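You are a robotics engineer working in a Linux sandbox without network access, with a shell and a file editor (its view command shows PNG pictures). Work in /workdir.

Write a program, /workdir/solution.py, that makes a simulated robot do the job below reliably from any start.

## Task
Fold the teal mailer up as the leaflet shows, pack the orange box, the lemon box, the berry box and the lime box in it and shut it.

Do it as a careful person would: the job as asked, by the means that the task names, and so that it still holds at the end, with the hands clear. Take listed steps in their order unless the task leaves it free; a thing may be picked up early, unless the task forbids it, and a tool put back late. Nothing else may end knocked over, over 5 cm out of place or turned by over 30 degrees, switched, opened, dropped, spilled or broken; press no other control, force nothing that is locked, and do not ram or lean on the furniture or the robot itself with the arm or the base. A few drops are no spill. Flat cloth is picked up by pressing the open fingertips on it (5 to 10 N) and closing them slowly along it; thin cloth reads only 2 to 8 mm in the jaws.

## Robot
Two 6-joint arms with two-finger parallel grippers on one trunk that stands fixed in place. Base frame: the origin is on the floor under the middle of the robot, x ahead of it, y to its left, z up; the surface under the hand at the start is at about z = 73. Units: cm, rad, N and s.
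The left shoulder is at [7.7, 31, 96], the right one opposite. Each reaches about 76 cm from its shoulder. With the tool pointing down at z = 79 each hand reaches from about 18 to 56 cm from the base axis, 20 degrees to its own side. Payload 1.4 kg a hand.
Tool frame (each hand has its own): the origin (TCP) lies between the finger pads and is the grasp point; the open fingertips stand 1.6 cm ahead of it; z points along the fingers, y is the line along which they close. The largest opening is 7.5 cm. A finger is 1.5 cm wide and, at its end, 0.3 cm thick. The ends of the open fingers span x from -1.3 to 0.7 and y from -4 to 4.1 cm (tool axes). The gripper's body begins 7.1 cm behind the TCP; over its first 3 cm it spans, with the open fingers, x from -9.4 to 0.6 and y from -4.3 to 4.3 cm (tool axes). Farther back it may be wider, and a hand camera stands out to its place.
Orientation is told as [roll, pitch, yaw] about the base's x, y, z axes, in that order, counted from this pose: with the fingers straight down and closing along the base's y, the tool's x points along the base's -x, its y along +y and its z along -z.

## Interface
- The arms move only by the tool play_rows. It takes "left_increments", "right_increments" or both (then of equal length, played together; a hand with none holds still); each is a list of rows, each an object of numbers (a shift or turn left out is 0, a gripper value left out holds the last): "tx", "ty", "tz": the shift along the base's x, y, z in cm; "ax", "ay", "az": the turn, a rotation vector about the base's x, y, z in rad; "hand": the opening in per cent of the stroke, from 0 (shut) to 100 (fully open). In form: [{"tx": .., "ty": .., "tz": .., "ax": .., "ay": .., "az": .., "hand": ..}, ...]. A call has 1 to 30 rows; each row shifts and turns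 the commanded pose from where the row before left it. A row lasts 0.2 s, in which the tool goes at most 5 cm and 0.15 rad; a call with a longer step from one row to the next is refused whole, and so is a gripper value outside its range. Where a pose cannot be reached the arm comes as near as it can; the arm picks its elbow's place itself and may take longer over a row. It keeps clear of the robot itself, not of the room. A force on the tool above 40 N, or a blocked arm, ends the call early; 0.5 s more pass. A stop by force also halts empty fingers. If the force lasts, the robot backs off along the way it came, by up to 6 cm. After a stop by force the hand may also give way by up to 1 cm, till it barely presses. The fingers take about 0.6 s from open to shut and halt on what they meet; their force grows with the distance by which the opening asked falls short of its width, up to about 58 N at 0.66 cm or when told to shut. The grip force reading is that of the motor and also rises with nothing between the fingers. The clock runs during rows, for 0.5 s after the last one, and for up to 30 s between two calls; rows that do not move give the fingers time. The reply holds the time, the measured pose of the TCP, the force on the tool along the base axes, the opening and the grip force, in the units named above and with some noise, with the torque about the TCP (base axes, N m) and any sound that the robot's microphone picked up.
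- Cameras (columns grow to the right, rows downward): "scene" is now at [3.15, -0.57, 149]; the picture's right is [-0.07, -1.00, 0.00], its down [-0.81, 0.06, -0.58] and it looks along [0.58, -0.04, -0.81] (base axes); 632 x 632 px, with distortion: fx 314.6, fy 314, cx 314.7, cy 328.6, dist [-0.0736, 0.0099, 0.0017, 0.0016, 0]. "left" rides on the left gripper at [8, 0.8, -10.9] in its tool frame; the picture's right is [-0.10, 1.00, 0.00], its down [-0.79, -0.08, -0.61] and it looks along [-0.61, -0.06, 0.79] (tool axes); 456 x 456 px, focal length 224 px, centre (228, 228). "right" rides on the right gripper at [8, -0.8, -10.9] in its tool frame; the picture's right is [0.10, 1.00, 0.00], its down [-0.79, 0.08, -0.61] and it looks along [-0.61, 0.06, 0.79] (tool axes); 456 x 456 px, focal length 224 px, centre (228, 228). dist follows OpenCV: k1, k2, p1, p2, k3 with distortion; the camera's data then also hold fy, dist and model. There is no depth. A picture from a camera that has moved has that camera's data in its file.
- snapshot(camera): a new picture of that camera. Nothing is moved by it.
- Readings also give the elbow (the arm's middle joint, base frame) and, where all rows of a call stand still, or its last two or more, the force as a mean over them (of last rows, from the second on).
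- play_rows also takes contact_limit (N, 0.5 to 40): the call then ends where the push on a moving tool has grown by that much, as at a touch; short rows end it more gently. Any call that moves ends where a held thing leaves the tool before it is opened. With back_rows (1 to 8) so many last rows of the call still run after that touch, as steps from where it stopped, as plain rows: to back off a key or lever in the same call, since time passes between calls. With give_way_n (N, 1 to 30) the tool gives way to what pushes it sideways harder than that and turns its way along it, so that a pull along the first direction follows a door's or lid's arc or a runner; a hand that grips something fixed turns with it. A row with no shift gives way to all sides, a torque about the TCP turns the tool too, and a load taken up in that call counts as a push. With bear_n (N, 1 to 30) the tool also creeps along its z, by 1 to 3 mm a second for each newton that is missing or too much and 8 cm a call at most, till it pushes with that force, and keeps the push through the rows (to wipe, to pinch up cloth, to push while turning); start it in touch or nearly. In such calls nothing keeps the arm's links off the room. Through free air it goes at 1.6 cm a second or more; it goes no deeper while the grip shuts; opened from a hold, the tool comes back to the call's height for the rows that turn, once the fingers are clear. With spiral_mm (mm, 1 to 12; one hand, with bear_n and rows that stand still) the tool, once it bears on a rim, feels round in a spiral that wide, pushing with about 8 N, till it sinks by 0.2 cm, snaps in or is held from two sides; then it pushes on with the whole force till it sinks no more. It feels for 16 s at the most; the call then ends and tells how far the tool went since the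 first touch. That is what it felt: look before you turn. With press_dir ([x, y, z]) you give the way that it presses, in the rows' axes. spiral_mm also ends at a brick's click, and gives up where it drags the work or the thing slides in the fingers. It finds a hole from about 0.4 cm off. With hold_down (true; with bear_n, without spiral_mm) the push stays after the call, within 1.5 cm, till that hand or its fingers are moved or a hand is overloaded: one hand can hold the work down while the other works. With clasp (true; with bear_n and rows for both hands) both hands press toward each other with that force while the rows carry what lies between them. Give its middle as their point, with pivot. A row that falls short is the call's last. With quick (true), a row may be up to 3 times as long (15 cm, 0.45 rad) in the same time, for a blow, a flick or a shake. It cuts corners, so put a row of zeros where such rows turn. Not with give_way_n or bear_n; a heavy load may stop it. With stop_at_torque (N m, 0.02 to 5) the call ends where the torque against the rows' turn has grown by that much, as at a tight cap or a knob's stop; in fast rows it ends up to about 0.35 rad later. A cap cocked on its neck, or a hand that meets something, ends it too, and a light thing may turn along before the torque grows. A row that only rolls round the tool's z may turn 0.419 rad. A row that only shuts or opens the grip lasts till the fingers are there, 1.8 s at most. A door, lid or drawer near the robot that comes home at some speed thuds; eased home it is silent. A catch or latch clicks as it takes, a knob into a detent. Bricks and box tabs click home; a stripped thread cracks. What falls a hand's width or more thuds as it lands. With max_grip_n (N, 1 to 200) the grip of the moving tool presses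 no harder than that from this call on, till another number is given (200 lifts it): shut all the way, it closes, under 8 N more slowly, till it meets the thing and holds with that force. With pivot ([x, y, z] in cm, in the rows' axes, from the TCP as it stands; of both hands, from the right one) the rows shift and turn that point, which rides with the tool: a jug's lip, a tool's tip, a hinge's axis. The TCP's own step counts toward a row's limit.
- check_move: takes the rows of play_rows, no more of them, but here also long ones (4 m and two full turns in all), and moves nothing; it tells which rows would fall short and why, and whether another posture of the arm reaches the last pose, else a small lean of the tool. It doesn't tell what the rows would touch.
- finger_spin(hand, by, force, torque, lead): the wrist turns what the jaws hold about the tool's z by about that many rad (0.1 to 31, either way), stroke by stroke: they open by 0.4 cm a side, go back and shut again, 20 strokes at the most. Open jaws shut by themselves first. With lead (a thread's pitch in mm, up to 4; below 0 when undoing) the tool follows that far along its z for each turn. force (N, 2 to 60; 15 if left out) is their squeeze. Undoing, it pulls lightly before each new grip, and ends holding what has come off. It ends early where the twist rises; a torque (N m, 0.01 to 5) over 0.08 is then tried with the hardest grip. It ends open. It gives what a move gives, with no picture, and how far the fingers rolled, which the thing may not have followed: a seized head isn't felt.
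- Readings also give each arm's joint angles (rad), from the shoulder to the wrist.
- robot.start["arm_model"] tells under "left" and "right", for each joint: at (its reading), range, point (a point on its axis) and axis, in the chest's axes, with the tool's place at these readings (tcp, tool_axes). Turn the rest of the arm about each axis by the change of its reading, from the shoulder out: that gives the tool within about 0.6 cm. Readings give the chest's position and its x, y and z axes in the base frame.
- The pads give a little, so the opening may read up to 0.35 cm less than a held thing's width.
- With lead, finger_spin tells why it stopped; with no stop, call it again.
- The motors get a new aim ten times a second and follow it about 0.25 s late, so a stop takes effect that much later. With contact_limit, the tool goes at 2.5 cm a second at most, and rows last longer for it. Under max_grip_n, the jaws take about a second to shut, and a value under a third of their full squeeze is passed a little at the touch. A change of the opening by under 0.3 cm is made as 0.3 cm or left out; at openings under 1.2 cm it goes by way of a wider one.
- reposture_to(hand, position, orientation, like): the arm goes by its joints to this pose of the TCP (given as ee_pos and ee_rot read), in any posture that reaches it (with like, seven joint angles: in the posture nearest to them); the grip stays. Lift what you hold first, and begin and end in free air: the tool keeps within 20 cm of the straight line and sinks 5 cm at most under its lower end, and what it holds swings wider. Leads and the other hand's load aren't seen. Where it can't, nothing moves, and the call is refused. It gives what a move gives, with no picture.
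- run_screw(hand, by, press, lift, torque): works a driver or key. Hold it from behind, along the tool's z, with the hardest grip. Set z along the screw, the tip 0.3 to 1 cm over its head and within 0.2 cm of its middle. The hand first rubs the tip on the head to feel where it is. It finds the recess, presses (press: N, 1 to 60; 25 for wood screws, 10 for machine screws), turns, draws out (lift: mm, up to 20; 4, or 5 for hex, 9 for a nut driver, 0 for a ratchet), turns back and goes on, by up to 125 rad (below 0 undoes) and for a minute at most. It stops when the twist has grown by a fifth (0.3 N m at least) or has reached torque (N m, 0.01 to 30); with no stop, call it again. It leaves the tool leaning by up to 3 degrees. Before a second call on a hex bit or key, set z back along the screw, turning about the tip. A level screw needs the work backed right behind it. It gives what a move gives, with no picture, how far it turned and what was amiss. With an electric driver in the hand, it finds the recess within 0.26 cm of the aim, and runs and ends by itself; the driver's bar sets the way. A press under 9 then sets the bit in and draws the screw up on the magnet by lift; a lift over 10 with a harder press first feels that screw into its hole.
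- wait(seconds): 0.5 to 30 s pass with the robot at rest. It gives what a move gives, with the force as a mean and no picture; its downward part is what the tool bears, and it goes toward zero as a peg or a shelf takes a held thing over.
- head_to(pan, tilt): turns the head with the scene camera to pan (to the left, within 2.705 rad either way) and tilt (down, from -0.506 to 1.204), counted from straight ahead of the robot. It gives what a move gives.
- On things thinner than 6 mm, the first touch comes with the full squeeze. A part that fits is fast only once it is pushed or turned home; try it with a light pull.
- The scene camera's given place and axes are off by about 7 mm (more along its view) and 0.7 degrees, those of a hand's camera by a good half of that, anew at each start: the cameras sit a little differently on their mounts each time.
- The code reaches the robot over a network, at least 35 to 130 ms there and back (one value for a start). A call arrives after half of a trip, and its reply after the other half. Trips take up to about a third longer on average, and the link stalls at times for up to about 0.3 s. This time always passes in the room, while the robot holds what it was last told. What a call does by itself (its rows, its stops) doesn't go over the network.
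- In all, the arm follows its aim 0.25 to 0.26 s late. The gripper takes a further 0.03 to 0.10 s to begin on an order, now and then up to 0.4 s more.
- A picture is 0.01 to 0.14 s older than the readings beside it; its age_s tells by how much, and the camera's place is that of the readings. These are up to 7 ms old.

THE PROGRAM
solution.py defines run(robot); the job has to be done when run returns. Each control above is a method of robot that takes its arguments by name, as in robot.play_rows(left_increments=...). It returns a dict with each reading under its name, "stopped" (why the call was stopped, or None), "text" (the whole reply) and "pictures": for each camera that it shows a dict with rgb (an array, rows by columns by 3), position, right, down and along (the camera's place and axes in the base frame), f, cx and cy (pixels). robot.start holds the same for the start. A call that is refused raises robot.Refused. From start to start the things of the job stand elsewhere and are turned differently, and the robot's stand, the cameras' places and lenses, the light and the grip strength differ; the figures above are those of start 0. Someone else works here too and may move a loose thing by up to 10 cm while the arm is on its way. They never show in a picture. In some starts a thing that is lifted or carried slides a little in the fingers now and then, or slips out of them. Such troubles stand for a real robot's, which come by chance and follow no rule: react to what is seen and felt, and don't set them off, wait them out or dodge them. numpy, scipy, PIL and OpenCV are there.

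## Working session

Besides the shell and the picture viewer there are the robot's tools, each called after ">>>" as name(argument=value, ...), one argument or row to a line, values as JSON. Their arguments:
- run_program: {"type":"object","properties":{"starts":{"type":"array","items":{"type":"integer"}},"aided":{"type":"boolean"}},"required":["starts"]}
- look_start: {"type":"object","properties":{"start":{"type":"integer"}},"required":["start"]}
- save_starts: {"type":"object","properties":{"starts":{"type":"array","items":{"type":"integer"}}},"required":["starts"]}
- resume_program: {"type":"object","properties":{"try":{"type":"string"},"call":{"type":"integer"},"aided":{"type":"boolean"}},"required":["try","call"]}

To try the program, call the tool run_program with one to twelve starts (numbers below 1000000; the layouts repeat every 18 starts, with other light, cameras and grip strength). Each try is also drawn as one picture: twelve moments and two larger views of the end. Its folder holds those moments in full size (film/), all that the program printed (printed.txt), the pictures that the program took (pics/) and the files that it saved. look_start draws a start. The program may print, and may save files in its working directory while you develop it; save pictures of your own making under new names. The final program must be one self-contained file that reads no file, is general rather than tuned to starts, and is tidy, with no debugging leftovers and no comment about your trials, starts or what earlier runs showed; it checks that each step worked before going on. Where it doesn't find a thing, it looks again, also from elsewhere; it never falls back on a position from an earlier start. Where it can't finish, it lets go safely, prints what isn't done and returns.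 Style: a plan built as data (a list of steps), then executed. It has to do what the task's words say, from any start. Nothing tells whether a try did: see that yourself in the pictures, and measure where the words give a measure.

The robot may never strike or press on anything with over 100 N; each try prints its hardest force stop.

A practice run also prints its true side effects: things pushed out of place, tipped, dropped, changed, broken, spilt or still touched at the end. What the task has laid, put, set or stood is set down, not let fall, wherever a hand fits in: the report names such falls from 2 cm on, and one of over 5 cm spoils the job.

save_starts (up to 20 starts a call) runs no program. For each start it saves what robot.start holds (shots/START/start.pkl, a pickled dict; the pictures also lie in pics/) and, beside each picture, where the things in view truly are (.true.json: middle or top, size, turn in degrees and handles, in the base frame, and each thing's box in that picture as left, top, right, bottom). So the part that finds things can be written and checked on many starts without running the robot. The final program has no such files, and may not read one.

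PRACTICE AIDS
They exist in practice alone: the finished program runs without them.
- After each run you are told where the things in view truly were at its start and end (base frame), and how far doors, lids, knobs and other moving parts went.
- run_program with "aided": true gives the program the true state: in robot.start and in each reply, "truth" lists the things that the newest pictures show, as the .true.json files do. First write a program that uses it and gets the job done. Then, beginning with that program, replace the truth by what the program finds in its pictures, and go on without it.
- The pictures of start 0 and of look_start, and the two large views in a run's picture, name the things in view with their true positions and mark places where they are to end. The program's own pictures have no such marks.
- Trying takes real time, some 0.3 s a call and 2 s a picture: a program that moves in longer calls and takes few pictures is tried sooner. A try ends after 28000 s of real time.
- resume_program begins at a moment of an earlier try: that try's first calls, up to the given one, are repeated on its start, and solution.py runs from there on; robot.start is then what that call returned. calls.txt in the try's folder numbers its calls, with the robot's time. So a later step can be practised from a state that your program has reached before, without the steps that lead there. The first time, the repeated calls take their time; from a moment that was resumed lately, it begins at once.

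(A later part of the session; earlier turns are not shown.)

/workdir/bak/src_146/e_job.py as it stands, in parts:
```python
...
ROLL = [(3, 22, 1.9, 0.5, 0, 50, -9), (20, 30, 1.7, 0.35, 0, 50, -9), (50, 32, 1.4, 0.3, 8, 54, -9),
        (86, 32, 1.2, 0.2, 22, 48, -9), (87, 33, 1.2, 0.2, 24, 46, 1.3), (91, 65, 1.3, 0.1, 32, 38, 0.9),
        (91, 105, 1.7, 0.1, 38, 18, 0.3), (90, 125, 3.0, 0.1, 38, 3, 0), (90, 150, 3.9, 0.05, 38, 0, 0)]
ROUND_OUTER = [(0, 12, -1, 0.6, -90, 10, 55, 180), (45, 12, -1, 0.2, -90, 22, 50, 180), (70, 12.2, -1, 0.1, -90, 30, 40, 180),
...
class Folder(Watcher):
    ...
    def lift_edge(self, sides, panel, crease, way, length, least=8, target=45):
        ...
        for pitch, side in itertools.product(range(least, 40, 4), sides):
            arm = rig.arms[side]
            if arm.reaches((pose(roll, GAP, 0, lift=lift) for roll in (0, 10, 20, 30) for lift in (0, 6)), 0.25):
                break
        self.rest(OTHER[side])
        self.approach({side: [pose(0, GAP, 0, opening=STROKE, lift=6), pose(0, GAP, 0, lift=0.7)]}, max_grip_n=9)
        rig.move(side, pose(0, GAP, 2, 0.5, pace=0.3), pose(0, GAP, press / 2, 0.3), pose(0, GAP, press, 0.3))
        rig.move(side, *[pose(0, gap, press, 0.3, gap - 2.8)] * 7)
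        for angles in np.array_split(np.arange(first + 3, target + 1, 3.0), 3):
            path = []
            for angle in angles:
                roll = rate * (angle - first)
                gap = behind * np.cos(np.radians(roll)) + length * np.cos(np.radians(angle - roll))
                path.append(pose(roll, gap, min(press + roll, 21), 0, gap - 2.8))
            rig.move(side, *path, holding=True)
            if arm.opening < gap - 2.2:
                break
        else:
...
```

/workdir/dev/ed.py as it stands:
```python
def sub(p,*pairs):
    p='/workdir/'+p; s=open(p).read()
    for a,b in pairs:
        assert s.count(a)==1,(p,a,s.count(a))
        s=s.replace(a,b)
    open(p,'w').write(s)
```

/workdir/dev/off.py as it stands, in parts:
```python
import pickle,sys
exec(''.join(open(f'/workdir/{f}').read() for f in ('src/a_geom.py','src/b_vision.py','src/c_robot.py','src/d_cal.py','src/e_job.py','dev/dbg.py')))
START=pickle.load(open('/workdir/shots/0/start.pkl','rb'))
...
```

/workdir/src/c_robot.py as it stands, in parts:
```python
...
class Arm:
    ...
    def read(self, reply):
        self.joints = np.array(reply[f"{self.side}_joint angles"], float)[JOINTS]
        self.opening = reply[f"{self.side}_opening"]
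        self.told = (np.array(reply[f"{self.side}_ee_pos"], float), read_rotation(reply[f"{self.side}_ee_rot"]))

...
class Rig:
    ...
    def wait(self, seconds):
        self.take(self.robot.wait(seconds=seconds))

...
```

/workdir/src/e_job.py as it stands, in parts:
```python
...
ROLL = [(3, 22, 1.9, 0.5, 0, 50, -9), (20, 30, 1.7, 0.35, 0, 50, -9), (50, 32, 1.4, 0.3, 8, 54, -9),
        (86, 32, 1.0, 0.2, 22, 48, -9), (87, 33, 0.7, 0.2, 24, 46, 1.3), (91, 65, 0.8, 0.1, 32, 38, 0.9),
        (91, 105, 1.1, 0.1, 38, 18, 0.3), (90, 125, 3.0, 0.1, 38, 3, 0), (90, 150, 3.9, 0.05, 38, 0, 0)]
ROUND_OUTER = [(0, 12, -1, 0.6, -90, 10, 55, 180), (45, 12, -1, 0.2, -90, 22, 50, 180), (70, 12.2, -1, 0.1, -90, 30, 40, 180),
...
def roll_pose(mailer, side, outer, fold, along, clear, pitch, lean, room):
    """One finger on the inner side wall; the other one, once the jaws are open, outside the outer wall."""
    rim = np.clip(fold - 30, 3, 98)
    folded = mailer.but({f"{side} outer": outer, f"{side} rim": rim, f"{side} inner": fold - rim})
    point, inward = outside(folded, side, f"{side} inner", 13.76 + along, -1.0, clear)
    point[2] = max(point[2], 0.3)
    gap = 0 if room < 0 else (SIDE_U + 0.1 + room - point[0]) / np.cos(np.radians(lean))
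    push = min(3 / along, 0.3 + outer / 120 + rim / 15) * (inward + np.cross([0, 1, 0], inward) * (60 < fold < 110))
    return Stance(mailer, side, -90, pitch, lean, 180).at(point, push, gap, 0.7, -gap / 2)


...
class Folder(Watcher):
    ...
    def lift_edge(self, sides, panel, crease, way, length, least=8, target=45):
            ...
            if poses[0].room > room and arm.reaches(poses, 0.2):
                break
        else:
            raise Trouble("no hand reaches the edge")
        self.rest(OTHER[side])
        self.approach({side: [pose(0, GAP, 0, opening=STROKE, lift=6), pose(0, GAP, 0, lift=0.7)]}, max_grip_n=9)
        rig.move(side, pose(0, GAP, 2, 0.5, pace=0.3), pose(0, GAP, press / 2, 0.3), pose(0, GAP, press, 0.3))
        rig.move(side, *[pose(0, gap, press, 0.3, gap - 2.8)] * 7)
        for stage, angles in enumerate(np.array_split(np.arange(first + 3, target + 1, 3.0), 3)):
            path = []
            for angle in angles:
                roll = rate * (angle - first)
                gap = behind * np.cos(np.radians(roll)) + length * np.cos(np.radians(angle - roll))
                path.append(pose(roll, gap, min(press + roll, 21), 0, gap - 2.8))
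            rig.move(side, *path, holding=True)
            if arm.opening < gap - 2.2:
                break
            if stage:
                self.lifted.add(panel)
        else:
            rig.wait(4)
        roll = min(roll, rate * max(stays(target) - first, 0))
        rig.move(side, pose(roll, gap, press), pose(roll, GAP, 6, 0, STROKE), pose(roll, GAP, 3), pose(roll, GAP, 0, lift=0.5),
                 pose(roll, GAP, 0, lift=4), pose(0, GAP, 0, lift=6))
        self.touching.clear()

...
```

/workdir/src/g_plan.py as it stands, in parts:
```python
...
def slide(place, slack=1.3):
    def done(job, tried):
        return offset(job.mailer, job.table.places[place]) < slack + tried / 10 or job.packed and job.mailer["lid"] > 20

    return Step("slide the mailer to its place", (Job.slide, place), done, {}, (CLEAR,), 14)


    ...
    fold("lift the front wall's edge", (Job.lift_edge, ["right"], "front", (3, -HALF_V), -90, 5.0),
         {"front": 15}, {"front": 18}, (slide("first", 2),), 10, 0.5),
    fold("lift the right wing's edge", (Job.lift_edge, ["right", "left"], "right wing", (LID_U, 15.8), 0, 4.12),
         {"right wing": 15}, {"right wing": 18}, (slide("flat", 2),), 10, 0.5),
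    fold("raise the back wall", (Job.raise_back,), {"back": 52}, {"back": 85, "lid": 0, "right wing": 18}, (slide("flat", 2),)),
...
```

```bash
cd /workdir; cat > /tmp/e1.py <<'EOF'
exec(open('/workdir/dev/ed.py').read())
sub('src/e_job.py',
("""        (86, 32, 1.0, 0.2, 22, 48, -9), (87, 33, 0.7, 0.2, 24, 46, 1.3), (91, 65, 0.8, 0.1, 32, 38, 0.9),
        (91, 105, 1.1, 0.1, 38, 18, 0.3),""",
"""        (86, 32, 1.2, 0.2, 22, 48, -9), (87, 33, 1.2, 0.2, 24, 46, 1.3), (91, 65, 1.3, 0.1, 32, 38, 0.9),
        (91, 105, 1.7, 0.1, 38, 18, 0.3),"""),
("""    push = min(3 / along, 0.3 + outer / 120 + rim / 15) * (inward + np.cross([0, 1, 0], inward) * (60 < fold < 110))
""", """    push = inward * min(3 / along, 0.3 + outer / 120 + rim / 20)
"""),
("""        for stage, angles in enumerate(np.array_split(np.arange(first + 3, target + 1, 3.0), 3)):
""", """        for angles in np.array_split(np.arange(first + 3, target + 1, 3.0), 3):
"""),
("""            if stage:
                self.lifted.add(panel)
        else:
            rig.wait(4)
""", """        else:
            rig.wait(4)
            if arm.opening > gap - 2.2:
                self.lifted.add(panel)
"""))
sub('src/g_plan.py', ('(slide("first", 2),), 10, 0.5)', '(slide("first", 2),), 14, 0.4)'), ('(slide("flat", 2),), 10, 0.5)', '(slide("flat", 2),), 14, 0.4)'))
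EOF
python3 /tmp/e1.py; cat src/a_geom.py src/c_robot.py
```

```text
import copy
import itertools
import re
from collections import Counter, namedtuple
from contextlib import contextmanager, suppress

import cv2
import numpy as np
from scipy.ndimage import map_coordinates
from scipy.optimize import least_squares
from scipy.signal import find_peaks
from scipy.spatial import cKDTree
from scipy.spatial.transform import Rotation

SIDES = {"left": -1, "right": 1}        # sign of each hand's side along the mailer's length
TABLE_Z = 73.0
UP = np.array([0.0, 0.0, 1.0])


class Trouble(Exception):
    """A step could not be done."""


# ---------------------------------------------------------------- geometry

def turn(vector):
    return cv2.Rodrigues(np.asarray(vector, float))[0]


def turn_vector(matrix):
    return Rotation.from_matrix(matrix).as_rotvec()


def about(axis, degrees):
    return turn(np.asarray(axis, float) * np.radians(degrees))


def unit(vector):
    vector = np.asarray(vector, float)
    return vector / np.linalg.norm(vector, axis=-1, keepdims=True)


def wrap(degrees, period=360.0):
    return (degrees + period / 2) % period - period / 2


FINGERS_DOWN = np.diag([-1.0, 1.0, -1.0])


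def read_rotation(angles):
    return Rotation.from_euler("xyz", angles).as_matrix() @ FINGERS_DOWN


# ---------------------------------------------------------------- the mailer
# Flat coordinates (cm): u along the floor's length, v toward the lid, w out of the inner face.

CARD = 0.16
WALL = 5.0              # height of the walls
HALF_V = 4.89           # creases of the front and back wall
EAR_U = 8.05            # creases of the ears
SIDE_U = 8.28           # creases of the outer side walls
LID_U = 7.46            # creases of the lid's wings
LID = 9.58              # depth of the lid


def _panels():
    """name: (parent, point on the crease, crease axis, outline), parents first."""
    def both(half):
        return half + [(-u, v) for u, v in reversed(half)]

    notch = [(1.1 * np.cos(a), -9.9 + 1.05 * np.sin(a)) for a in np.radians([70, 35, 0])]
    panels = {
        "floor": (None, (0, 0), (1, 0), both([(SIDE_U, -HALF_V), (SIDE_U, HALF_V)])),
        "front": ("floor", (0, -HALF_V), (-1, 0), both(notch + [(EAR_U, -9.9), (EAR_U, -HALF_V)])),
        "back": ("floor", (0, HALF_V), (1, 0), both([(EAR_U, HALF_V), (EAR_U, 9.89)])),
        "lid": ("back", (0, 9.89), (1, 0), both([(LID_U, 9.89), (LID_U, 19.47)])),
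        "tuck": ("lid", (0, 19.47), (1, 0),
                 both([(7.0, 19.47), (7.0, 22.0), (6.75, 22.95), (6.0, 23.7), (5.0, 23.95)])),
    }
    ear = [(EAR_U, 5.08), (12.15, 5.08), (12.5, 5.45), (12.5, 8.05), (10.2, 9.6), (EAR_U, 9.72)]
    right = {
        "front ear": ("front", EAR_U, [(u, -v) for u, v in reversed(ear)]),
        "back ear": ("back", EAR_U, ear),
        "outer": ("floor", SIDE_U, [(SIDE_U, -4.9), (13.29, -4.9), (13.29, 4.9), (SIDE_U, 4.9)]),
        "rim": ("{} outer", 13.29, [(13.29, -4.65), (13.76, -4.65), (13.76, 4.65), (13.29, 4.65)]),
        "inner": ("{} rim", 13.76, [(13.76, -4.62), (18.58, -4.32), (18.58, 4.32), (13.76, 4.62)]),
        "wing": ("lid", LID_U, [(LID_U, 10.0), (8.7, 10.5), (9.7, 11.3), (10.7, 12.5),
                                (11.58, 14.1), (11.58, 17.6), (LID_U, 19.0)]),
    }
    for side, s in SIDES.items():
        for name, (parent, crease, outline) in right.items():
            outline = [(s * u, v) for u, v in outline][::s]
            panels[f"{side} {name}"] = (parent.format(side), (s * crease, 0), (0, -s), outline)
    return {name: (parent, np.r_[point, 0.0], np.r_[axis, 0.0], np.c_[outline, np.zeros(len(outline))])
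            for name, (parent, point, axis, outline) in panels.items()}


PANELS = _panels()
PLACE = ("x", "y", "yaw")


class Mailer:
    """Where the mailer lies (x, y, yaw) and how far each crease is folded, all angles in degrees."""

    def __init__(self, values):
        self.values = {name: 0.0 for name in PANELS if name != "floor"} | values

    def __getitem__(self, key):
        return self.values[key]

    def but(self, changes):
        return Mailer(self.values | changes)

    def moved(self, keys, steps):
        return self.but({key: self[key] + step for key, step in zip(keys, steps)})

    @property
    def axes(self):
        return about(UP, self["yaw"])

    @property
    def origin(self):
        return np.array([self["x"], self["y"], TABLE_Z])

    def place(self, point):
        """From the mailer's axes (u, v, height over the table) to the base frame."""
        return np.asarray(point, float) @ self.axes.T + self.origin

    def local(self, point):
        return (np.asarray(point, float) - self.origin) @ self.axes

    def frames(self):
        """For each panel, the rotation and shift that take its flat coordinates to the base frame."""
        frames = {"floor": (self.axes, self.origin + UP * CARD / 2)}
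        for name, (parent, point, axis, _) in PANELS.items():
            if parent:
                rot, shift = frames[parent]
                fold = about(axis, self[name])
                frames[name] = (rot @ fold, shift + rot @ (point - fold @ point))
        return frames

    def outlines(self):
        return {name: PANELS[name][3] @ rot.T + shift for name, (rot, shift) in self.frames().items()}


# ---------------------------------------------------------------- arm kinematics

JOINTS = [0, 1, 3, 4, 5, 6]


class Chain:
    """The six joints of one arm."""

    def __init__(self, start, side):
        model = start["arm_model"][side]
        chest = np.array(start["chest position"], float)
        self.zero = np.array(model["at"])[JOINTS]
        self.limits = np.array(model["range"])[JOINTS]
        self.points = np.array(model["point"])[JOINTS] + chest
        self.axes = unit(np.array(model["axis"])[JOINTS])
        self.tcp = np.array(model["tcp"]) + chest
        self.tool = Rotation.from_matrix(np.array(model["tool_axes"]).T).as_matrix()

    def adjusted(self, offsets, shift, tilt):
        """This chain with offsets in its joints, and with its shoulder shifted and tilted."""
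        chain, rot, shoulder = copy.copy(self), turn(np.r_[tilt, 0.0]), self.points[0]
        chain.zero, chain.axes, chain.tool = self.zero - offsets, self.axes @ rot.T, rot @ self.tool
        chain.points, chain.tcp = ((p - shoulder) @ rot.T + shoulder + shift for p in (self.points, self.tcp))
        return chain

    def links(self, q):
        """The TCP, the tool's axes, and a point and the direction of each joint's axis."""
        rot, shift, points, axes = np.eye(3), np.zeros(3), [], []
        for point, axis, angle in zip(self.points, self.axes, q - self.zero):
            points.append(rot @ point + shift)
            axes.append(rot @ axis)
            step = turn(axis * angle)
            shift = shift + rot @ (point - step @ point)
            rot = rot @ step
        return rot @ self.tcp + shift, rot @ self.tool, np.array(points), np.array(axes)

    def pose(self, q):
        return self.links(q)[:2]

    def solve(self, position, rotation, q, lever=20.0):
        """Joint angles near q for a pose, and by how much (cm) they miss it."""
        for _ in range(60):
            tcp, tool, points, axes = self.links(q)
            miss = np.r_[position - tcp, lever * cv2.Rodrigues(rotation @ tool.T)[0].ravel()]
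            if np.linalg.norm(miss) < 0.005:
                break
            jac = np.vstack([np.cross(axes, tcp - points).T, lever * axes.T])
            step = np.linalg.solve(jac.T @ jac + 0.5 * np.eye(6), jac.T @ miss)
            q = q + step * min(1.0, 0.4 / np.abs(step).max())
        return q, np.linalg.norm(miss)


# ---------------------------------------------------------------- the arms

TIP = np.array([0.0, 0.0, 1.6])                 # end of the shut fingers, tool frame
STROKE = 7.5
STIFFNESS = np.array([80.0, 70.0, 80.0, 10.0, 10.0, 10.0])              # N m / rad
FRICTION = np.array([0.004, 0.014, 0.0125, 0.009, 0.007, 0.0065])       # rad that a joint trails by
BACKLASH = np.array([0.0025, 0.001, 0.001, 0.001, 0.0017, 0.0015])      # rad that a link trails its motor by
SAG = np.array([0.0, -0.005, 0.003, 0.003, 0.0, 0.0])
BODY = np.array([14.8, 85.0])                                           # the robot's body ends at this x and z
BALLS = np.array([(x, side * y, z, radius) for side in (-1, 1) for x, y, z, radius in (
    (9.1, 1, -13.8, 2.8), (-8.5, 5.2, -7.5, 3), (-1.7, 2.7, -6, 5.6), (-4.4, 0, -16, 6))])       # a hand, from its fingertip
LEAST_ELBOW = 0.35                                                      # rad; a straighter arm is too soft
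LANDING = 1.0                                                           # height from which fingers sink slowly
MIDDLE = np.array([0.6, 0.6, 1.6, 0.9, 1.57, 0.0])                      # a posture to start searches from


class Pose:
    """Where the fingertip is to be, the tool's axes, and the force (N) and torque (N cm) it is to exert there.

    pace is the way (cm) per row on the straight line to this pose; with None the joints swing straight there.
    """

    def __init__(self, tip, axes, force=(0, 0, 0), opening=None, pace=2.0):
        self.tip, self.axes, self.opening, self.pace = np.array(tip, float), axes, opening, pace
        self.force = np.r_[force, np.zeros(6 - len(force))]

    def shifted(self, shift, force=(0, 0, 0), opening=None, pace=2.0):
        return Pose(self.tip + shift, self.axes, force, opening, pace)

    @property
    def room(self):
        """How much nearer to the robot's body the hand may come."""
        beyond = np.maximum((self.tip + BALLS[:, :3] @ self.axes.T)[:, ::2] - BODY, 0)
        return (np.linalg.norm(beyond, axis=1) - BALLS[:, 3]).min() - 1.8

    def backed(self, way):
        """This pose drawn back along the fingers, as far as the robot's body allows."""
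        shift = -way * self.axes[:, 2]
        shift[0] = max(shift[0], min(-self.room, 0))
        return self.shifted(shift, opening=self.opening)

    def swung(self):
        return self.shifted(0, opening=self.opening, pace=None)

    def toward(self, other, share):
        axes = turn(share * turn_vector(other.axes @ self.axes.T)) @ self.axes
        return Pose(self.tip + share * (other.tip - self.tip), axes,
                    self.force + share * (other.force - self.force), other.opening)

    def rows_to(self, other, pace):
        """How many rows the way to another pose takes."""
        angle = np.linalg.norm(turn_vector(other.axes @ self.axes.T))
        return max(np.linalg.norm(other.tip - self.tip) / pace, angle / min(0.13, 0.04 + 0.045 * pace),
                   np.linalg.norm(other.force[:3] - self.force[:3]) / 8)


class Arm:
    """One arm: its calibration, its readings and what it was last told."""

    def __init__(self, start, side):
        self.side, self.chain = side, Chain(start, side)
        self.true, self.mount, self.limits = self.chain, np.zeros(6), self.chain.limits.copy()
        self.limits[2, 0] = LEAST_ELBOW
        self.read(start)
        self.rest_here()
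        self.aim, self.aim_known = self.told, True

    def read(self, reply):
        self.joints = np.array(reply[f"{self.side}_joint angles"], float)[JOINTS]
        self.opening = reply[f"{self.side}_opening"]
        self.told = (np.array(reply[f"{self.side}_ee_pos"], float), read_rotation(reply[f"{self.side}_ee_rot"]))

    def rest_here(self):
        """Give up the arm's goal for its present place."""
        self.wanted, self.lead, self.trim = self.joints.copy(), np.zeros(6), np.zeros(6)
        self.force = np.zeros(6)

    def pose_at(self, joints):
        tcp, axes = self.true.pose(joints)
        return Pose(tcp + axes @ TIP, axes)

    @property
    def pose(self):
        return self.pose_at(self.joints)

    @property
    def goal(self):
        return self.pose_at(self.wanted).shifted(0, self.force)

    def solve(self, pose, near=None, margin=0.03):
        """The joint readings for a pose, or None where it is out of reach."""
        q, miss = self.true.solve(pose.tip - pose.axes @ TIP, pose.axes, MIDDLE if near is None else near)
        low, high = self.limits.T
        return q if miss < 0.05 and (q > low + margin).all() and (q < high - margin).all() else None

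    def reaches(self, poses, margin=0.1):
        return all(pose.room > 0 and self.solve(pose, margin=margin) is not None for pose in poses)

    def easy_axes(self, points):
        """The most upright axes, the camera toward the shoulder, in which the fingertip gets to all the points."""
        away = np.mean(points, 0) - self.chain.points[0]
        yaw = np.degrees(np.arctan2(-away[1], -away[0]))
        for pitch in (0, 10, 20, 30, 38, 45, 52):
            axes = tool_axes(yaw, pitch)
            if self.reaches((Pose(point, axes) for point in points), 0.2):
                break
        return axes

    def tip_jacobian(self, joints):
        tcp, tool, points, axes = self.true.links(joints)
        return np.c_[np.cross(axes, tcp + tool @ TIP - points), axes].T

    @property
    def bend(self):
        """By how much the joints give way to the force that the arm is to exert."""
        return self.tip_jacobian(self.wanted).T @ self.force / 100 / STIFFNESS

    def shares(self, first, last):
        """How far each row goes along a straight way; rows are short where the fingers come down on the table."""
        count = 1 + int(first.rows_to(last, last.pace))
        high, low = (pose.tip[2] - TABLE_Z - abs(pose.axes[2, 1]) * self.opening / 2 for pose in (first, last))
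        if low > LANDING or high - low < 0.45 * count:
            return np.arange(1, count + 1) / count
        split = max(high - LANDING, 0) / (high - low)
        return np.r_[np.linspace(0, split, 1 + int(np.ceil(split * count)))[1:],
                     np.linspace(split, 1, 2 + int((1 - split) * (high - low) / 0.4))[1:]]

    def track(self, poses):
        """(joints, force, opening) for each row of the way through the poses."""
        rows, last, joints = [], self.goal, self.wanted
        for pose in poses:
            if pose.pace is None:
                first, joints = joints, self.reach(pose)
                way = [self.pose_at(first + k / 8 * (joints - first)) for k in range(9)]
                count = 1 + int(8 * max(a.rows_to(b, 4.0) for a, b in zip(way, way[1:])))
                rows += [(first + k / count * (joints - first), pose.force, pose.opening) for k in range(1, count + 1)]
            else:
                for share in self.shares(last, pose):
                    between = last.toward(pose, share)
                    joints = self.reach(between, joints)
                    rows.append((joints, between.force, between.opening))
            last = pose
        return rows

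    def reach(self, pose, near=None):
        """The joint readings for a pose; at the end of a joint's range the hand leans a little instead."""
        def misses(joints):
            reached = self.pose_at(joints)
            return np.r_[reached.tip - pose.tip, 2 * turn_vector(reached.axes @ pose.axes.T)]

        joints = self.solve(pose, near)
        if joints is None:
            low, high = self.limits.T + [[0.03], [-0.03]]
            guess, _ = self.true.solve(pose.tip - pose.axes @ TIP, pose.axes, MIDDLE if near is None else near)
            joints = least_squares(misses, np.clip(guess, low, high), bounds=(low, high), max_nfev=12).x
            if np.linalg.norm(misses(joints)) > 0.45:
                raise Trouble(f"the {self.side} hand cannot reach {pose.tip.round(1)}")
        return joints

    def advance(self, joints, force):
        """Move the aim so that the joints come to these angles against friction and a force; gives the step."""
        self.lead = np.clip(self.lead + 3 * (joints - self.wanted), -FRICTION, FRICTION)
        self.wanted, self.force = joints, force
        low, high = self.chain.limits.T
        aim = self.chain.pose(np.clip(joints + self.lead + self.trim + self.bend - SAG, low + 0.01, high - 0.01))
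        return self.aim_at(aim)

    def guess_aim(self):
        """Where the robot aims after a stop: at the arm's place, less what a push has sprung back by since."""
        sprung = 0.55 * np.clip(self.bend, -FRICTION, FRICTION)
        self.aim, self.aim_known = self.chain.pose(self.joints + sprung), False

    def aim_at(self, aim):
        step = np.r_[aim[0] - self.aim[0], turn_vector(aim[1] @ self.aim[1].T)]
        self.aim = aim
        return step


def increments(step, parts, opening=None):
    """The rows that make a step (shift and turn) in equal parts."""
    row = dict(zip(("tx", "ty", "tz", "ax", "ay", "az"), map(float, step / parts)))
    return [row if opening is None else row | {"hand": float(np.clip(100 * opening / STROKE, 0, 100))}] * parts


def row_at(rows, share):
    """The row of (joints, force, opening) at a share of the way through a track."""
    place = max(share * len(rows) - 1, 0)
    (joints, force, _), after = rows[int(place)], rows[min(int(np.ceil(place)), len(rows) - 1)]
    return joints + place % 1 * (after[0] - joints), force + place % 1 * (after[1] - force), after[2]


class Rig:
    """The robot: moves the calibrated arms and takes pictures."""

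    def __init__(self, robot):
        self.robot = robot
        self.arms = {side: Arm(robot.start, side) for side in SIDES}
        self.errors = np.zeros(40)          # of the scene camera and of both arms, as calibrated
        self.reply, self.clicks = robot.start, 0

    def take(self, reply):
        self.reply = reply
        self.clicks += "click" in str(reply.get("heard"))
        for arm in self.arms.values():
            arm.read(reply)

    def play(self, tracks, holding=False, **options):
        """Play rows of (joints, force, opening), for one arm or for both at once."""
        count = max(len(rows) for rows in tracks.values())
        waiting = [{side: row_at(rows, (k + 1) / count) for side, rows in tracks.items()} for k in range(count)]
        while waiting:
            played, done = {side: [] for side in tracks}, []
            for number, rows in enumerate(waiting):
                if len(done) > 24:
                    break
                steps = {side: self.arms[side].advance(*row[:2]) for side, row in rows.items()}
                parts = 1 + int(max(max(np.linalg.norm(s[:3]) / 4.9, np.linalg.norm(s[3:]) / 0.148)
                                    for s in steps.values()))
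                done += [number + 1] * parts
                for side, step in steps.items():
                    played[side] += increments(step, parts, rows[side][2])
            self.take(self.robot.play_rows(**{f"{side}_increments": rows for side, rows in played.items()}, **options))
            stop = self.reply["stopped"]
            if stop:
                self.recover(tracks)
                if holding or "left the tool" not in stop:
                    for side in tracks:
                        self.arms[side].rest_here()
                    raise Trouble(f"a move was cut short: {stop}")
                waiting = waiting[done[int(re.search(r"row (\d+)", stop).group(1)) - 1] - 1:]
            elif "out of reach" in self.reply["text"]:
                raise Trouble("a pose was out of reach")
            else:
                waiting = waiting[done[-1]:]

    def recover(self, moving):
        """A stop leaves both arms aiming at where they are: have one that stood still take up its push again."""
        for arm in self.arms.values():
            arm.guess_aim()
        for side, arm in self.arms.items():
            if side not in moving and arm.force.any():
                self.play({side: [(arm.wanted, arm.force * share, None) for share in (0.5, 1)]})

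    def move(self, side, *poses, **options):
        self.move_both({side: poses}, **options)

    def wait(self, seconds):
        self.take(self.robot.wait(seconds=seconds))

    def move_both(self, paths, **options):
        for side, poses in paths.items():
            if poses[0].pace is None:
                self.arms[side].trim = np.zeros(6)
        self.play({side: self.arms[side].track(poses) for side, poses in paths.items()}, **options)

    def move_together(self, stages):
        """Move hands through lists of poses, stage by stage, so that they begin and end each stage at once."""
        for paths in zip(*stages.values()):
            self.move_both(dict(zip(stages, paths)))

    def settle(self, *sides, within=0.12, tries=3):
        """Take out what the free hands still miss their goals by."""
        for _ in range(tries):
            arms = [self.arms[side] for side in sides]
            arms = [arm for arm in arms if np.linalg.norm(arm.pose.tip - arm.goal.tip) > within]
            if not arms:
                return
            for arm in arms:
                miss = arm.wanted - arm.joints
                moving = np.abs(miss) > 0.0015
                arm.trim = np.clip(np.where(moving, arm.trim + miss * 0.8, arm.trim), -2 * FRICTION, 2 * FRICTION)
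                arm.lead = np.where(moving & (miss * arm.lead < 0), 0.6 * FRICTION * np.sign(miss), arm.lead)
            self.play({arm.side: [(arm.wanted, arm.force, None)] for arm in arms})

    def follow(self, side, poses):
        """Lead a hand through poses under a load, making up for each miss by force; gives the force added last."""
        extra = np.zeros(3)
        for pose in poses:
            pose.force[:3] += extra
            self.move(side, pose)
            extra = np.clip(extra + 1.3 * (pose.tip - self.arms[side].pose.tip), -3, 3)
        return extra

    def lower(self, side):
        """Let a hand down till it touches something."""
        way = self.arms[side].pose.tip[2] - TABLE_Z - 1.2
        self.take(self.robot.play_rows(**{f"{side}_increments": [{"tz": -way / 12}] * 12}, contact_limit=6))
        self.recover(SIDES)

    def free(self, side):
        """Ease off, open the jaws a little and draw a hand back from wherever it is."""
        arm = self.arms[side]
        rows = increments(arm.aim_at(arm.told), 8, arm.opening + 2) + increments(arm.pose.backed(8).tip - arm.pose.tip + 2 * UP, 5)
        self.take(self.robot.play_rows(**{f"{side}_increments": rows}))
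        arm.rest_here()
        arm.guess_aim()
        if self.reply["stopped"]:
            self.recover([side])

    def aim_anew(self, side):
        """Have the robot take a free hand's place for its aim."""
        arm = self.arms[side]
        arm.rest_here()
        arm.aim, arm.aim_known = arm.told, True
        self.take(self.robot.reposture_to(hand=side, position=list(self.reply[f"{side}_ee_pos"]), like=list(
            self.reply[f"{side}_joint angles"]), orientation=list(self.reply[f"{side}_ee_rot"])))

    def look(self, camera):
        reply = self.robot.snapshot(camera=camera)
        self.clicks += "click" in str(reply.get("heard"))
        view = View(camera, reply["pictures"][camera])
        if camera in self.arms:
            view.ride_on(self.arms[camera])
        self.place_camera(view)
        return view

    def place_camera(self, view):
        """Put a view's camera where the calibration has it."""
        position, axes = view.told
        if view.camera in self.arms:
            arm = self.arms[view.camera]
            tcp, tool = arm.true.pose(view.joints)
            view.position, view.axes = tcp + tool @ (position + arm.mount[:3]), tool @ turn(arm.mount[3:]) @ axes
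        else:
            view.position, view.axes = position + self.errors[:3], turn(self.errors[3:6]) @ axes


def tool_axes(yaw, pitch=0.0, lean=0.0, toward=0.0):
    """Fingers down with the camera on the side `yaw`, that side dipped by `pitch`, then leaned to point `toward`."""
    side = about(UP, toward) @ [1.0, 0.0, 0.0]
    return about(np.cross(side, UP), lean) @ about(UP, yaw) @ about([0, 1, 0], pitch) @ np.diag([1.0, -1.0, -1.0])


class Stance:
    """A way to hold a hand at the mailer. Places and angles are written for the right hand, mirrored for the left."""

    def __init__(self, mailer, side, yaw=0.0, pitch=0.0, lean=0.0, toward=90.0):
        sign, axes = SIDES[side], tool_axes(yaw, pitch, lean, toward)
        self.origin, self.frame = mailer.origin, mailer.axes * [sign, 1, 1]
        self.axes = self.frame @ axes * [1, sign, 1]
        self.corner = 0.55 * np.clip(pitch / 10, -1, 1) * self.axes[:, 0]      # the fingertip's lower corner
        self.across = -self.frame @ axes[:, 1]

    def at(self, point, force=(0, 0, 0), opening=None, pace=2.0, finger=0.0):
        """The pose with the fingertip, or a finger that far along the jaws' line, at a point (u, v, height)."""
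        lever, force = self.corner + finger * self.across, self.frame @ np.asarray(force, float)
        return Pose(self.origin + self.frame @ np.asarray(point, float) - lever, self.axes,
                    np.r_[force, np.cross(lever, force)], opening, pace)
```

```bash
cd /workdir; cat src/f_pack.py src/d_cal.py
```

```text
# ---------------------------------------------------------------- packing

PITCH = 37          # of a hand that sets a box into the mailer
CARRY = 2.8         # height at which a box travels over the table
HOVER = 6           # height from which a hand comes down on a box
BACK = 0.7          # a box is set this much toward the back wall, to leave room for the tuck flap
WING_ROOM = 5.6     # a packed box farther than this from the middle is in a wing's way

# For each box in turn: its place along the mailer, the place where it comes down, its tilt, and its drop,
# which keeps the finger clear of its neighbour.
BERTHS = [(-5.05, -4.6, -13, 0), (-1.8, 0.2, 0, 1.1), (1.4, 3.1, 0, 1.1), (4.85, 5.45, 13, 0.9)]


class Grip(namedtuple("Grip", "side pitch twist")):
    """A way to take a box; jaws that are twisted against it turn it as they shut."""

    def on(self, box):
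        return box_grip(Box(box.bottom, box.axes @ about(UP, self.twist)), self.pitch)


def area(mailer, us, vs):
    return mailer.place([(us[0], vs[0], 0), (us[1], vs[0], 0), (us[1], vs[1], 0), (us[0], vs[1], 0)])


class Packer(Folder):
    """Moves the boxes: out of the way while the mailer is folded, then into it."""

    def __init__(self, robot):
        super().__init__(robot)
        self.row, self.packed, self.carrying, self.failed = [], (), None, Counter()

    def busy_cells(self):
        """The part of the table that the mailer and the hands working on it still need."""
        first, flat, upright = self.table.places.values()
        mailer, polygons = self.mailer, [area(upright, (-25.5, 25.5), (-5, 6)), area(upright, (-19, 19), (-11, 11))]
        if mailer["right outer"] > 45:
            return self.table.cover([area(mailer, (-15, 15), (-20, 10))], 0)
        way = [mailer]
        if mailer["back"] < 45:
            polygons += [area(flat, (-21, 21), (-11, 25)), area(flat, (0, 25.5), (8, 26))]
            for place in (first, flat):
                while offset(way[-1], place) > 0.1:
                    steps = np.array([next_stop(way[-1], place)[key] - way[-1][key] for key in PLACE])
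                    way += [way[-1].moved(PLACE, steps * share) for share in (0.25, 0.5, 0.75, 1)]
        return self.table.cover(polygons, 0) | self.table.cover([o for stop in way for o in stop.outlines().values()], 2)

    def allows(self, grip, box):
        pose = grip.on(box)
        return self.table.has_room(pose) and self.rig.arms[grip.side].reaches([pose, pose.shifted(HOVER * UP)])

    def grips(self, box, pitches=(PITCH,), twists=(0,)):
        """The grips by which a box can be taken, best first; one that has failed twice comes last."""
        sides = sorted(SIDES, key=lambda side: SIDES[side] * box.bottom[1])
        grips = (Grip(side, pitch, twist + half) for side, twist, pitch, half in itertools.product(sides, twists, pitches, (0, 180)))
        return (grip for grip in sorted(grips, key=lambda grip: self.failed[grip] // 2) if self.allows(grip, box))

    def in_the_way(self):
        busy = self.busy_cells()
        return [name for name, box in self.boxes.items() if name not in self.packed and (
            (self.table.cover([footprint(box, (-0.6, -0.6))], 0) & busy).any()
            or len(self.latched) == 2 and not any(self.grips(box)))]

    def parking_for(self, name):
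        """A grip on a box and the pose that sets it on a free spot from which it can be packed later, or None."""
        box, middle = self.boxes[name], self.table.places["upright"]["y"]
        others = [footprint(other, (1, 2.5)) for key, other in self.boxes.items() if key != name and key not in self.packed]
        free = self.table.top & ~self.busy_cells() & ~self.table.cover(others, 0)
        spots = [Box(np.array([x, middle + sign * u, TABLE_Z]), about(UP, 180))
                 for x in np.arange(34, 60, 2.0) for u in np.arange(22, 46, 1.0) for sign in (-1, 1)]
        spots = [spot for spot in spots if free[self.table.cover([footprint(spot, (0.7, 0.7))], 0)].all() and any(self.grips(spot))]
        spots.sort(key=lambda spot: abs(spot.bottom[0] - 38) + abs(spot.bottom[1]))
        grips = {}
        for grip in self.grips(box, (PITCH, 24, 12, 44, 0, -22), (0, 15, -15, 30, -30)):
            grips.setdefault((grip.side, grip.pitch), grip)
        for grip, spot, half in itertools.product(grips.values(), spots, (0, 180)):
            if SIDES[grip.side] * (spot.bottom[1] - middle) < 0 and self.allows(grip._replace(twist=half), spot):
                return grip, grip._replace(twist=half).on(spot)
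        return None

    def find_boxes(self):
        """Find the boxes on the table; for those that do not show, look with the hands' cameras too."""
        self.rest(*SIDES)
        self.boxes = find_boxes(self.rig.look("scene"))
        for (x, y), side in itertools.product(((34, 26), (44, 12), (30, 38)), SIDES):
            if all(name in self.boxes or name in self.packed for name in BOXES):
                return
            self.rig.move(side, Pose([x, -y * SIDES[side], 98], tool_axes(180, 15), pace=None))
            self.boxes = find_boxes(self.rig.look("scene")) | find_boxes(self.rig.look(side)) | self.boxes
            self.rest(side)

    def look_close(self, name, side, pose):
        """Find a box with a hand's camera, from above a pose at the box."""
        self.rig.move(side, self.lookout(side), pose.shifted(HOVER * UP, opening=STROKE, pace=None))
        view = self.rig.look(side)
        box, score = fit_lying(view, colour_maps(view), name, self.boxes[name], 1.6)
        if score < BOX_SHOWS:
            raise Trouble(f"the {name} box is not where it was")
        return box

    def draw_near(self, name):
        """Draw a box that no hand can grip toward the robot with a fingertip."""
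        top = self.boxes[name].bottom + BOX[2] * UP
        side = "left" if top[1] > 0 else "right"
        shift = self.table.places["upright"].place([26 * SIDES[side], 1, BOX[2]]) - top
        way = np.outer(np.linspace(0, np.clip(np.linalg.norm(shift), 3, 9), 4), unit(shift))
        axes = self.rig.arms[side].easy_axes(top + way)
        top = self.look_close(name, side, Pose(top, axes)).bottom + BOX[2] * UP
        self.stroke({side: (top + way, axes)}, 5)

    def take(self, name, grip):
        """Look at a box from close by, grip it and lift it."""
        rig, side = self.rig, grip.side
        self.failed[grip] += 1
        pose = grip.on(self.look_close(name, side, grip.on(self.boxes[name])))
        rig.move(side, pose.shifted(2.5 * UP, opening=5.6 + abs(wrap(grip.twist, 180)) / 17))
        rig.settle(side)
        rig.move(side, pose.shifted(0, pace=1.0))
        rig.settle(side)
        rig.move(side, *[pose.shifted(0, opening=0)] * 8, max_grip_n=15)
        self.carrying = side
        self.check_hold()
        rig.move(side, pose.shifted(CARRY * UP), holding=True)
        self.failed.clear()

    def check_hold(self):
        if abs(self.rig.arms[self.carrying].opening - BOX[1] + 0.1) > 0.4:
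            self.carrying = None
            raise Trouble("the box is not in the jaws")

    def release(self, side, pose, opening, *way):
        self.rig.move(side, *[pose.shifted(0, opening=opening)] * 3, *way)
        self.carrying = None

    def park(self):
        """Move one of the boxes that are in the way."""
        names = self.in_the_way()
        for name in names:
            found = self.parking_for(name)
            if found:
                return self.move_box(name, *found)
        return self.draw_near(names[0])

    def move_box(self, name, grip, put):
        rig, side = self.rig, grip.side
        self.take(name, grip)
        rig.move(side, *level_way(rig.arms[side], put.shifted(CARRY * UP)), holding=True)
        rig.settle(side)
        rig.move(side, put.shifted(0, -UP, pace=0.6), holding=True)
        self.release(side, put, 5, put.shifted(HOVER * UP))

    def hold_on(self, name, side, box):
        """How a box that should be in this place sits in the jaws: its bottom and axes in the tool's frame."""
        view, hand = self.rig.look(OTHER[side]), self.rig.arms[side].pose
        seen, score = fit_box(view, colour_maps(view), name, lambda x: Box(
            box.bottom + box.axes @ [x[0], 0, x[1]], box.axes @ about([0, 1, 0], x[2])), [1.5, 1, 15])
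        box = seen if score > 0.18 else box
        return (box.bottom - hand.tip) @ hand.axes, hand.axes.T @ box.axes

    def pack(self, name):
        """Take a box, bring it down into the mailer beside the row of packed ones, and close the row up with it."""
        rig, mailer, grip = self.rig, self.mailer, name in self.boxes and next(self.grips(self.boxes[name]), None)
        if not grip:
            raise Trouble(f"the {name} box does not show within reach")
        side, (u, entry, tilt, drop) = grip.side, BERTHS[len(self.row)]
        arm, sign, edge = rig.arms[side], SIDES[side], np.sign(tilt) * BOX[1] / 2
        held = Grip(side, PITCH, 0).on(Box(np.zeros(3), np.eye(3)))
        offset, attitude = -held.tip @ held.axes, held.axes.T

        def over(u, v, height, pace=2.0):
            axes = mailer.axes @ about([0, 1, 0], -tilt) @ about(UP, -90)
            bottom, hand = mailer.place([u - edge, v + 0.2, CARD + height]) + edge * axes[:, 1], axes @ attitude.T
            return Pose(bottom - hand @ offset, hand, pace=pace)

        self.take(name, grip)
        self.look_out(OTHER[side])
        rig.move(side, *level_way(arm, over(19 * sign, -1.5, CARRY)), over(14 * sign, -1.5, 6.4), over(entry, -1, 6.4, 3), holding=True)
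        self.check_hold()
        mailer = refit_place(rig.look(side), mailer)
        offset, attitude = self.hold_on(name, side, Box(arm.pose.tip + arm.pose.axes @ offset, arm.pose.axes @ attitude))
        rig.move(side, over(entry, 0, 5.5), over(entry, 0, 2.4), holding=True)
        rig.settle(side)
        rig.move(side, over(entry, 0, 1.1, 0.5), over(u, BACK, 1.1, 0.4), holding=True)
        rig.settle(side)
        rig.move(side, over(u, BACK, drop, 0.4), holding=True)
        self.release(side, over(u, BACK, drop), 3.7, over(u - tilt / 28, BACK, drop + 2.5, 1), over(u - tilt / 28, -2, drop + 7))

    def look_inside(self):
        """See how the boxes lie in the mailer; they have been packed in their order."""
        self.row = boxes_in(self.scene, self.mailer)[:len(BOXES)]
        self.packed = BOXES[:len(self.row)]

    def stray(self):
        """The packed box that leaves too little room for a wing or the next box, and where it belongs; or None."""
        if self.row and self.row[0] < -WING_ROOM:
            return self.row[0], BERTHS[0][0] + 0.2
        if self.row and self.row[-1] > (WING_ROOM if len(self.row) == len(BOXES) else BERTHS[len(self.row)][1] - BOX[1] - 0.4):
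            return self.row[-1], BERTHS[len(self.row) - 1][0]
        return None

    def close_row(self):
        """Draw a packed box to its place with a fingertip on its top."""
        first, last = self.stray()
        side = "left" if first + last < 0 else "right"
        first, last = np.array([first, last + 0.3 * np.sign(last - first)]) * SIDES[side] + 0.7 * (abs(first) < 3.5)
        stance, top = Stance(self.mailer, side, -90, PITCH, np.interp(min(first, last), (1, 5), (28, 4)), 180), CARD + BOX[2]
        with self.gripping(OTHER[side]):
            self.approach({side: [stance.at([first, 0.2, 5], opening=0).backed(6), stance.at([first, 0.2, top + 1])]})
            self.rig.move(side, stance.at([first, 0.2, top], -4 * UP, pace=0.4))
            self.rig.follow(side, [stance.at([u, 0.2, top], -4 * UP, pace=0.4) for u in np.linspace(first, last, 4)[1:]])
            self.withdraw(side)


def offset(mailer, place):
    """How far a mailer is from a place, counting three degrees as a centimetre."""
    return max(abs(mailer["x"] - place["x"]), abs(mailer["y"] - place["y"]), abs(wrap(mailer["yaw"] - place["yaw"])) / 3)


def level_way(arm, last):
    """Poses on to one at about the same height, turning the way round that the arm's joints allow."""
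    first, start, end = arm.goal, arm.wanted, arm.reach(last)
    poses = [arm.pose_at(start + share * (end - start)) for share in np.linspace(0, 1, 7)[1:]]
    for pose, share in zip(poses, np.linspace(0, 1, 7)[1:]):
        heading = [np.degrees(np.arctan2(p.axes[1, 1], p.axes[0, 1])) for p in (first, pose, last)]
        ends = [Pose(p.tip, about(UP, heading[1] - yaw) @ p.axes) for p, yaw in ((first, heading[0]), (last, heading[2]))]
        level = ends[0].toward(ends[1], share)
        pose.tip, pose.axes, pose.pace = level.tip, level.axes, 3.0
    return poses


FINGERTIPS = np.array([[0.5, -4.03, 1.6], [0.5, 4.03, 1.6]])      # open, tool frame


def fingertip_misses(views):
    """Where the open fingertips show in one hand's pictures, as a function of its camera's mount error."""
    view = copy.copy(views[0])
    bright = np.max([other.smooth.max(2) for other in views], 0)
    position, axes = view.position, view.axes = view.told
    found = []
    for tip in FINGERTIPS:
        column, row = view.project(tip).astype(int)
        patch = cv2.resize(bright[row - 20:row + 40, column - 30:column + 30], None, fx=4, fy=4)
        dark = np.percentile(patch, 3)
        mask = patch < dark + 0.4 * (np.percentile(patch[:120], 50) - dark)
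        _, labels, stats, _ = cv2.connectedComponentsWithStats(mask.astype(np.uint8))
        rows, columns = np.nonzero(labels == 1 + stats[1:, cv2.CC_STAT_AREA].argmax())
        top = np.array([columns[rows < rows.min() + 8].mean(), rows.min()])
        found.append((top + 0.5) / 4 - 0.5 + [column - 30, row - 20])

    def misses(mount):
        view.position, view.axes = position + mount[:3], turn(mount[3:]) @ axes
        return (view.project(FINGERTIPS) - found).ravel()

    return misses


def calibrate(rig, sightings):
    """Fit the arms' and cameras' errors to pictures of the flat blank; gives the blank's last place.

    Each sighting is a list of the blank's rough place and the views of it there.
    """
    arms, views = list(rig.arms.values()), [view for _, *views in sightings for view in views]
    tips = [fingertip_misses([view for view in views if view.camera == arm.side]) for arm in arms]
    per_arm = np.r_[[0.02] * 6, 0.8, 0.5, 0.4, 0.012, 0.012, [0.3] * 3, [0.006] * 3]
    spreads = np.r_[[0.6] * 3, [0.01] * 3, per_arm, per_arm, [3.0, 3.0, 5.0] * len(sightings)]

    def unpack(x):
        rig.errors = x[:40]
        for arm, errors in zip(arms, x[6:40].reshape(2, -1)):
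            arm.true, arm.mount = arm.chain.adjusted(errors[:6], errors[6:9], errors[9:11]), errors[11:]
        for view in views:
            rig.place_camera(view)
        return [moved for (mailer, *seen), shift in zip(sightings, x[40:].reshape(-1, 3))
                for moved in [mailer.moved(PLACE, shift)] * len(seen)]

    def fingertips(_):
        return np.concatenate([4 * soften(misses(arm.mount), 1.5) for arm, misses in zip(arms, tips)])

    reaches = [8, 4, 2.5, 2] if rig.errors.any() else [24, 14, 8, 4, 2.5, 2]
    x, misses = fit_outline(views, unpack, np.r_[rig.errors, np.zeros(len(spreads) - 40)], spreads, reaches, fingertips)
    return unpack(x)[-1], misses
```

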